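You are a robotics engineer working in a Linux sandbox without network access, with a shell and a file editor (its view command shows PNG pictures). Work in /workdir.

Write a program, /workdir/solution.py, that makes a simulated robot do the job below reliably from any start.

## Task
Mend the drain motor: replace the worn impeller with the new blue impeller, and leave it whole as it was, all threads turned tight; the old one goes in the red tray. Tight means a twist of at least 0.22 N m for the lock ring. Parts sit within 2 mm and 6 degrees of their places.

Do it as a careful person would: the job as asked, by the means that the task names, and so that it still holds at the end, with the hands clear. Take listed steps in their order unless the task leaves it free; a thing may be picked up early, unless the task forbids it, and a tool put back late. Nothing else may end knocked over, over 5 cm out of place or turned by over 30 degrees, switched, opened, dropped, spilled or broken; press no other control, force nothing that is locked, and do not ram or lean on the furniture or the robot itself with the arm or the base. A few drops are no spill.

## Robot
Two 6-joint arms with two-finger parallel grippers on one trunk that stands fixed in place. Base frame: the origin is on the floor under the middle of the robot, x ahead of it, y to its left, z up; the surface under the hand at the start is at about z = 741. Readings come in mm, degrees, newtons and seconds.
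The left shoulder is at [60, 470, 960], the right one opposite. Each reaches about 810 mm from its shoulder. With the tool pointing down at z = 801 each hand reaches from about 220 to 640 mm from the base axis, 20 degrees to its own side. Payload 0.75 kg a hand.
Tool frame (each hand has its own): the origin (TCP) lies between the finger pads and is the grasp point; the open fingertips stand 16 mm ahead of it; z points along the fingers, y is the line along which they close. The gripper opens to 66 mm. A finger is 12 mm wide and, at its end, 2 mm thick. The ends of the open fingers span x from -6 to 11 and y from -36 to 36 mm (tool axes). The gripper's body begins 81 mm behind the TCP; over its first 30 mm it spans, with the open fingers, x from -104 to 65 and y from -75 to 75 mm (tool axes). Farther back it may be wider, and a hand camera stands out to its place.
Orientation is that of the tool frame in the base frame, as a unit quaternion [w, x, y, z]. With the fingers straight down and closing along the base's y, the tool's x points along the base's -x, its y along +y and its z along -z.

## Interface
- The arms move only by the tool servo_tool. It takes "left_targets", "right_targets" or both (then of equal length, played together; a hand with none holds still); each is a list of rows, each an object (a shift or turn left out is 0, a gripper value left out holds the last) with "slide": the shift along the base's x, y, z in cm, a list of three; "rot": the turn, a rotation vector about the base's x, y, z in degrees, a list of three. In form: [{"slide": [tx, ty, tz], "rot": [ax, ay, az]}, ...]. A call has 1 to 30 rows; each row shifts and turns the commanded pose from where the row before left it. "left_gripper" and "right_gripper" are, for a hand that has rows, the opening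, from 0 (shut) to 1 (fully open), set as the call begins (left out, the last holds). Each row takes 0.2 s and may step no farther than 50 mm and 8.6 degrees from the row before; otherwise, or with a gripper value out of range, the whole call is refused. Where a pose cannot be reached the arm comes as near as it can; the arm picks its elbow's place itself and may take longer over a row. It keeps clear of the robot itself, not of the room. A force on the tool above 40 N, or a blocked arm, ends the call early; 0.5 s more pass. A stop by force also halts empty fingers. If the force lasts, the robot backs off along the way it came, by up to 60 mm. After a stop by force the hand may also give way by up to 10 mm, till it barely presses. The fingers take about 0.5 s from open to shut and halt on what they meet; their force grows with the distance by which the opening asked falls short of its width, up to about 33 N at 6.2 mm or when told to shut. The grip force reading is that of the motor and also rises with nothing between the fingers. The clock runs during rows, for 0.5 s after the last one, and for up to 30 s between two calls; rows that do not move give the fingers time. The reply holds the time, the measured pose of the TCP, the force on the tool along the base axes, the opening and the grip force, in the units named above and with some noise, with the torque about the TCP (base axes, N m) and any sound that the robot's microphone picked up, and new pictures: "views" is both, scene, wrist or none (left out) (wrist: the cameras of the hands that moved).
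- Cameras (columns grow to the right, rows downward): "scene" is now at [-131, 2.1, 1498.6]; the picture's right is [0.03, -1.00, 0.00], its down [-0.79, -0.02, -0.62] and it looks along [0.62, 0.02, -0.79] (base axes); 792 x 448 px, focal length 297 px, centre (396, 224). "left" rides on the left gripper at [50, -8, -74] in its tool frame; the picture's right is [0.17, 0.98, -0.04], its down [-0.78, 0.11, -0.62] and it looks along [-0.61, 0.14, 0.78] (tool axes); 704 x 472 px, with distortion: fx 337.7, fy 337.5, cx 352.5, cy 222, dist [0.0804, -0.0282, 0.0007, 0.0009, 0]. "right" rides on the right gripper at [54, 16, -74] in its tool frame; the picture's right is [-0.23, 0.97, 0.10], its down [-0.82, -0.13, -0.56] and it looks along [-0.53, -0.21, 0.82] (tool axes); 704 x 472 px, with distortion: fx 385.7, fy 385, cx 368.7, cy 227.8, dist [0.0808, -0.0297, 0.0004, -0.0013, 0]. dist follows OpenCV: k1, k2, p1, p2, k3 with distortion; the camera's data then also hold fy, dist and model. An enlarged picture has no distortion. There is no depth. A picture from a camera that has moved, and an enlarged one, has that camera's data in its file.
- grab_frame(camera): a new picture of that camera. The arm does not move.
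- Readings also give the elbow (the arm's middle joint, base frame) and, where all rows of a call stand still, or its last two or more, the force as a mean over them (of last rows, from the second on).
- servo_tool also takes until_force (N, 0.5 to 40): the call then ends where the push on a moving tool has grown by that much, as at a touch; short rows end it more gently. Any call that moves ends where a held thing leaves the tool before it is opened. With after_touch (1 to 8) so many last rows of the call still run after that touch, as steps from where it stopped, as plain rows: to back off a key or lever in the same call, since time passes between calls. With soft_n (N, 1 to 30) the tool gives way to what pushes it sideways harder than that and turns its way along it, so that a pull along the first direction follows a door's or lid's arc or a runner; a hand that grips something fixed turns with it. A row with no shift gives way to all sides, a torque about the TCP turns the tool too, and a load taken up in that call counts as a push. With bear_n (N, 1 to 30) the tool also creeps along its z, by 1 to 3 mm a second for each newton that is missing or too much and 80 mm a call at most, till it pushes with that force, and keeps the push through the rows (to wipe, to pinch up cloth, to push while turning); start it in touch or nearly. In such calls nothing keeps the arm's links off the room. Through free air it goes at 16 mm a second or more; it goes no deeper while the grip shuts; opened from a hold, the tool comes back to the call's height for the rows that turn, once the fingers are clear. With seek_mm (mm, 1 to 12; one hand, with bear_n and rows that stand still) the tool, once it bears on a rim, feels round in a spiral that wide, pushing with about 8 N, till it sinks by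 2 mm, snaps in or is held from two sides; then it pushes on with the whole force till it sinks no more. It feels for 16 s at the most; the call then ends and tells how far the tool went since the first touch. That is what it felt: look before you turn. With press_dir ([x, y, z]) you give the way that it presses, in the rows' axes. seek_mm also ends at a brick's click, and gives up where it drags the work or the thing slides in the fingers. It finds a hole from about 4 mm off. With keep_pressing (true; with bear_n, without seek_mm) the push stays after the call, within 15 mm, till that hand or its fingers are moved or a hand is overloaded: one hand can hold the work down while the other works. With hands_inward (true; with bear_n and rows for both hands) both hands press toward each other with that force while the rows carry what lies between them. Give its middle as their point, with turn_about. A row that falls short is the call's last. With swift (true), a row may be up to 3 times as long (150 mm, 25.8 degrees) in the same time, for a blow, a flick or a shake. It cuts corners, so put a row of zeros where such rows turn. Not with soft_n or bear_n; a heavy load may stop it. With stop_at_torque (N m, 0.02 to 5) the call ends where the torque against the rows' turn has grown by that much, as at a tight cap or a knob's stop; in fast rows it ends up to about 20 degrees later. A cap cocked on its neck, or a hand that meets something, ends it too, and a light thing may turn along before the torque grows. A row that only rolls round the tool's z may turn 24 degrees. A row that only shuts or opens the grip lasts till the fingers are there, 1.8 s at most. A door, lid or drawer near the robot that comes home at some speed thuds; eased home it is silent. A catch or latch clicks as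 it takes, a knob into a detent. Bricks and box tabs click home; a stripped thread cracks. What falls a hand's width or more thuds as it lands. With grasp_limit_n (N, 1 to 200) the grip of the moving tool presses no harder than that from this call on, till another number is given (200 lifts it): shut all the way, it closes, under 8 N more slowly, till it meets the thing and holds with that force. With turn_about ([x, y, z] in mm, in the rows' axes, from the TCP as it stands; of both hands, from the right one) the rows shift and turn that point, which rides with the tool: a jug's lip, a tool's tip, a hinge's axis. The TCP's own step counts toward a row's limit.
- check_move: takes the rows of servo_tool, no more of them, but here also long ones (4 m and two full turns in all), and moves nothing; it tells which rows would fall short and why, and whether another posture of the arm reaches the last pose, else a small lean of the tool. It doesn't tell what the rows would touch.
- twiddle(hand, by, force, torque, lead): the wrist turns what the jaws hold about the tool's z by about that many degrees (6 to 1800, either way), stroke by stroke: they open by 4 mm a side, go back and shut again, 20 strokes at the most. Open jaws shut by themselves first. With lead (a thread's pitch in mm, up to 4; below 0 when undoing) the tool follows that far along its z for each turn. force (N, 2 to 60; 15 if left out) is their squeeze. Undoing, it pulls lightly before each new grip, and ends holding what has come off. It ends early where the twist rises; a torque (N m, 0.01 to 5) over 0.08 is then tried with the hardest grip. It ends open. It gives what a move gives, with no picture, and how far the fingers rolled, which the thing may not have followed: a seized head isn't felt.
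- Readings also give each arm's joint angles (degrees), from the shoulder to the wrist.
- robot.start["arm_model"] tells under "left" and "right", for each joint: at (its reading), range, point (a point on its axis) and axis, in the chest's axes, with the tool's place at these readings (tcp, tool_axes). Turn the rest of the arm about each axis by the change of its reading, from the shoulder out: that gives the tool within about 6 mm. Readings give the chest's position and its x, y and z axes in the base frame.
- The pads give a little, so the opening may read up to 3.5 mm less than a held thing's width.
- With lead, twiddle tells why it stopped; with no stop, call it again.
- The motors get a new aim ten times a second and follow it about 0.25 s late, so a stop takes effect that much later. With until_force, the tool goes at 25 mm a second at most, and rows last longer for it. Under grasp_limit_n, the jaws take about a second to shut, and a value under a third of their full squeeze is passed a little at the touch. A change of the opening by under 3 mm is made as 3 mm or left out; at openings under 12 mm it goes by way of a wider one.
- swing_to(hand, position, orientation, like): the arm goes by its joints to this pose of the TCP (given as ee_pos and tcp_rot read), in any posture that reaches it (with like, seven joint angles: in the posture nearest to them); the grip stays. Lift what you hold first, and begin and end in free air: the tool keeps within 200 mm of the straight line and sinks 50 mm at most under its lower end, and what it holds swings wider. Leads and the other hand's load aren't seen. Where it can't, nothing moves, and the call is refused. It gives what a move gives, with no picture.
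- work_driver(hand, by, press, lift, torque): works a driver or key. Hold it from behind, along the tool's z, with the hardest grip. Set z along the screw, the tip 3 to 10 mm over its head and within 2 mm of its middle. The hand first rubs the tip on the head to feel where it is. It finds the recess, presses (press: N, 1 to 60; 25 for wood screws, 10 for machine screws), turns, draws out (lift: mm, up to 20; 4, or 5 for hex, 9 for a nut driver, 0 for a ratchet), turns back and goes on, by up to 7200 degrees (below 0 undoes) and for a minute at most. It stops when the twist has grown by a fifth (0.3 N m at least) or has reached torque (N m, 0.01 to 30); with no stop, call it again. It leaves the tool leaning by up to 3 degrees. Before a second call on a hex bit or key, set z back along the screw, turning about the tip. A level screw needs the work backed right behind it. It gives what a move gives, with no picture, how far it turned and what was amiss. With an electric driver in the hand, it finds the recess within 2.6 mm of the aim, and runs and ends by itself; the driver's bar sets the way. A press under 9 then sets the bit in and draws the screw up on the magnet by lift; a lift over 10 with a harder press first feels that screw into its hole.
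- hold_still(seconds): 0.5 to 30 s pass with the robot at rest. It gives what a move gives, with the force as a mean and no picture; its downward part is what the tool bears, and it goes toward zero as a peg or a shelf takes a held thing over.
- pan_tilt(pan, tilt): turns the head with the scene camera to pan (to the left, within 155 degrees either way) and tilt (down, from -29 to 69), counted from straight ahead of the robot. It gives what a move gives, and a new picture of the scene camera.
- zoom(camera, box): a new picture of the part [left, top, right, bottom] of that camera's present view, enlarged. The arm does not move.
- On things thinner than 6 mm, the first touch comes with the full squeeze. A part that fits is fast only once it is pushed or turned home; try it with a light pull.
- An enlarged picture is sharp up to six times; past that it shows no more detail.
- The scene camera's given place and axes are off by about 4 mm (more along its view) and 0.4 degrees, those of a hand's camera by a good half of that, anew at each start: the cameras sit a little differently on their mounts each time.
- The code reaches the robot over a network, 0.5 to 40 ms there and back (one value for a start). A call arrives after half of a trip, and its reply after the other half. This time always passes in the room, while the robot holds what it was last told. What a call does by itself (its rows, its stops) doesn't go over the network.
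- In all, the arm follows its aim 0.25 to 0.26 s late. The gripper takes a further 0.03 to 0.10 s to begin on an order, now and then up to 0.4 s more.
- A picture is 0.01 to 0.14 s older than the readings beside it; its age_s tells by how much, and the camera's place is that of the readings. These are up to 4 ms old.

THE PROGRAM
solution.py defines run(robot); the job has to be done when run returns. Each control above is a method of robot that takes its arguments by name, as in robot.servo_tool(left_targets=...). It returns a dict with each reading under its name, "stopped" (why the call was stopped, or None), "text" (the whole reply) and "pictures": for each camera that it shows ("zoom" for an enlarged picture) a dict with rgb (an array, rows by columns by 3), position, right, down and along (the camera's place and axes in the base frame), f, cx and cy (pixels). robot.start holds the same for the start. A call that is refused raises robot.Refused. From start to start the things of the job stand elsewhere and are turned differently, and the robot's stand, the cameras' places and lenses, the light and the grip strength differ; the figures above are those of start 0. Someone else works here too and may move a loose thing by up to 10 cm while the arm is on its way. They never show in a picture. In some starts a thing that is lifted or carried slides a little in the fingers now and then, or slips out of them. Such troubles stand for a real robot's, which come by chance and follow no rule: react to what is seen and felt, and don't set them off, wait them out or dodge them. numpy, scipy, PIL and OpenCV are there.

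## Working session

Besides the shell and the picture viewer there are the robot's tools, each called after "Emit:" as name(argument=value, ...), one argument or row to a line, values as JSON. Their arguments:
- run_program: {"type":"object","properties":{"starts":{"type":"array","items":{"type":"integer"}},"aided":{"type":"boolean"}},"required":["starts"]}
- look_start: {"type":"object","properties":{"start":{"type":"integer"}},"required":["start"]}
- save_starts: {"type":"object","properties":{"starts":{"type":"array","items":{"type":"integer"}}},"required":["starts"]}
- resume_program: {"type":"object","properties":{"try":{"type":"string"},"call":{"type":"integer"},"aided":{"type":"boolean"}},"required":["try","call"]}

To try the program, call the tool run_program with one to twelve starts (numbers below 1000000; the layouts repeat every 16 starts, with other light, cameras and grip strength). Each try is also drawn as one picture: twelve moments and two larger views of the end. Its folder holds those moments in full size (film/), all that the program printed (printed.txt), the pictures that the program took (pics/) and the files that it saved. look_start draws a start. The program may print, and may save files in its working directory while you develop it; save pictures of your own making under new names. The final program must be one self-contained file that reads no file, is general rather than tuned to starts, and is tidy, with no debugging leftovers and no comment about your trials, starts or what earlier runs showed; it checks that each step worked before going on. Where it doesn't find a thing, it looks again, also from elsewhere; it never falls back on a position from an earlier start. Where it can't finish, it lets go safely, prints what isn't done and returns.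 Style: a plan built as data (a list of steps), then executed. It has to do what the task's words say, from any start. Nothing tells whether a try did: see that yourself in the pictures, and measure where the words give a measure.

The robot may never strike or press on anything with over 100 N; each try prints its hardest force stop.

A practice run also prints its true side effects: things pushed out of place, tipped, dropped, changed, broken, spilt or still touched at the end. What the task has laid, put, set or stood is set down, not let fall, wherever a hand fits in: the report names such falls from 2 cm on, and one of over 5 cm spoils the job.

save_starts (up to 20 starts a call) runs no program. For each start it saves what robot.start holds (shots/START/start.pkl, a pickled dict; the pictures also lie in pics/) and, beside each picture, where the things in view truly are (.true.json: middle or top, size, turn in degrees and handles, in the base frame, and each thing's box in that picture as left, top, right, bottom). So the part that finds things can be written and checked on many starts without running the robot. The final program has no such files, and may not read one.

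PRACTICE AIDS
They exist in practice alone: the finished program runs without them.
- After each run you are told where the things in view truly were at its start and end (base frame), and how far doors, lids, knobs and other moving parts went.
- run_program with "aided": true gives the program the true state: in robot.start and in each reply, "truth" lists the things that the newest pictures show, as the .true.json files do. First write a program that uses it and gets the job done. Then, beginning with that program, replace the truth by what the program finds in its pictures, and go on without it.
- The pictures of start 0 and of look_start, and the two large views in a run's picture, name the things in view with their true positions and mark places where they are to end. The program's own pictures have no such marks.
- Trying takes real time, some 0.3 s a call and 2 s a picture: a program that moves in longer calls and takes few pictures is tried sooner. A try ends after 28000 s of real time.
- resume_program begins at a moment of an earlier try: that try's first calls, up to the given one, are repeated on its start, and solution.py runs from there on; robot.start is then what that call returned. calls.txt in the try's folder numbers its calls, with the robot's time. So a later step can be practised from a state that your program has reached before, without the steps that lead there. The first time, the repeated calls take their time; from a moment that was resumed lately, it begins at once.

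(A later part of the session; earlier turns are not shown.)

Emit:
run_program(
  starts=[721604,731205,741606,751207],
)

```text
start 721604: the program ran to its end; ended at 956 s after 572 calls; force stops 0; side effects: none; picture: runs/081_start721604/film.png
truly, at the start (base frame, mm): drain motor middle [397.0, 197.0, 799.0], turned -76.0 degrees; blue impeller middle [576.0, -1.0, 781.0], turned 150.0 degrees; pump cover middle [397.0, 197.0, 845.0], turned -76.0 degrees; lock ring middle [397.0, 197.0, 831.0], turned -76.0 degrees; worn impeller middle [397.0, 197.0, 830.0], turned -76.0 degrees; scrap top [433.0, -13.0, 769.0], turned -174.0 degrees; drain motor parts board middle [444.0, 189.0, 765.0], turned -86.0 degrees; red tray middle [433.0, -13.0, 776.0], turned -174.0 degrees
truly, at the end (base frame, mm): drain motor middle [395.0, 198.0, 799.0], turned -81.0 degrees; blue impeller middle [395.0, 198.0, 830.0], turned 149.0 degrees; pump cover middle [395.0, 199.0, 845.0], turned -81.0 degrees; lock ring middle [395.0, 198.0, 831.0], turned -86.0 degrees; worn impeller middle [437.0, -11.0, 785.0], turned -85.0 degrees; scrap top [433.0, -13.0, 769.0], turned -174.0 degrees; drain motor parts board middle [444.0, 189.0, 765.0], turned -86.0 degrees
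The drain motor is mended.

start 731205: the program ran to its end; ended at 1108 s after 649 calls; force stops 0; side effects: none; picture: runs/081_start731205/film.png
truly, at the start (base frame, mm): drain motor middle [437.0, 121.0, 782.0], turned -148.0 degrees; blue impeller middle [566.0, -77.0, 763.0], turned -19.0 degrees; pump cover middle [437.0, 121.0, 831.0], turned -148.0 degrees; lock ring middle [437.0, 121.0, 816.0], turned -148.0 degrees; worn impeller middle [437.0, 121.0, 815.0], turned -148.0 degrees; scrap top [401.0, -61.0, 750.0], turned 164.0 degrees; red tray middle [401.0, -61.0, 757.0], turned 164.0 degrees; drain motor parts board middle [472.0, 149.0, 746.0], turned -95.0 degrees; drain motor leaflet middle [767.0, 138.0, 868.0], turned -88.0 degrees
truly, at the end (base frame, mm): drain motor middle [432.0, 120.0, 782.0], turned -148.0 degrees; blue impeller middle [432.0, 120.0, 815.0], turned 16.0 degrees; pump cover middle [432.0, 120.0, 831.0], turned -151.0 degrees; lock ring middle [432.0, 120.0, 816.0], turned -123.0 degrees; worn impeller middle [401.0, -59.0, 767.0], turned -159.0 degrees; scrap top [401.0, -60.0, 750.0], turned 164.0 degrees; drain motor parts board middle [472.0, 150.0, 746.0], turned -95.0 degrees
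truly, parts that move: brown carton left bottom flap turns from 90 (shut) to 0 (open) degrees: 0 at the start, 0 to 0 on the way, 0 at the end
The drain motor is mended.

start 741606: the program ran to its end; ended at 1051 s after 616 calls; force stops 0; side effects: none; picture: runs/081_start741606/film.png
truly, at the start (base frame, mm): drain motor middle [419.0, 71.0, 788.0], turned -95.0 degrees; blue impeller middle [504.0, -54.0, 770.0], turned 156.0 degrees; pump cover middle [419.0, 71.0, 835.0], turned -95.0 degrees; lock ring middle [419.0, 71.0, 821.0], turned -95.0 degrees; worn impeller middle [419.0, 71.0, 820.0], turned -95.0 degrees; scrap top [411.0, -136.0, 757.0], turned 121.0 degrees; red tray middle [411.0, -136.0, 764.0], turned 121.0 degrees; drain motor parts board middle [359.0, 65.0, 753.0], turned -84.0 degrees; drain motor leaflet middle [685.0, -42.0, 875.0], turned -83.0 degrees
truly, at the end (base frame, mm): drain motor middle [418.0, 70.0, 788.0], turned -95.0 degrees; blue impeller middle [418.0, 70.0, 820.0], turned -169.0 degrees; pump cover middle [418.0, 70.0, 835.0], turned -96.0 degrees; lock ring middle [418.0, 70.0, 821.0], turned 62.0 degrees; worn impeller middle [418.0, -134.0, 774.0], turned -109.0 degrees; scrap top [411.0, -136.0, 757.0], turned 121.0 degrees; red tray middle [411.0, -136.0, 764.0], turned 121.0 degrees
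The drain motor is mended.

start 751207: the program ran to its end; ended at 1018 s after 617 calls; force stops 0; side effects: none; picture: runs/081_start751207/film.png
truly, at the start (base frame, mm): drain motor middle [408.0, 80.0, 788.0], turned -73.0 degrees; blue impeller middle [558.0, 50.0, 766.0], turned -22.0 degrees; pump cover middle [408.0, 80.0, 835.0], turned -73.0 degrees; lock ring middle [408.0, 80.0, 821.0], turned -73.0 degrees; scrap top [366.0, -63.0, 758.0], turned -10.0 degrees; red tray middle [366.0, -63.0, 765.0], turned -10.0 degrees; drain motor parts board middle [412.0, 116.0, 753.0], turned -99.0 degrees; drain motor leaflet middle [724.0, 63.0, 876.0], turned -106.0 degrees
truly, at the end (base frame, mm): drain motor middle [407.0, 78.0, 788.0], turned -73.0 degrees; blue impeller middle [407.0, 78.0, 820.0], turned -30.0 degrees; pump cover middle [406.0, 78.0, 835.0], turned -70.0 degrees; lock ring middle [407.0, 78.0, 821.0], turned 104.0 degrees; worn impeller middle [364.0, -65.0, 774.0], turned -89.0 degrees; scrap top [366.0, -63.0, 758.0], turned -10.0 degrees; drain motor parts board middle [412.0, 116.0, 753.0], turned -99.0 degrees
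The drain motor is mended.
```

```bash
cd /workdir && cmp solution.py dev/final_v7.py && echo "tested build in place"; cat runs/08[01]_start*/printed.txt | sort | uniq -c; grep -liE "slip|thud|left the tool" runs/08[01]_start*/calls.txt | wc -l; tail -2 runs/080_start711203/calls.txt | cut -c1-200
```

```text
tested build in place
     16 The drain motor is mended.
0
615 1019.6 s swing_to
616 1022.6 s servo_tool
```

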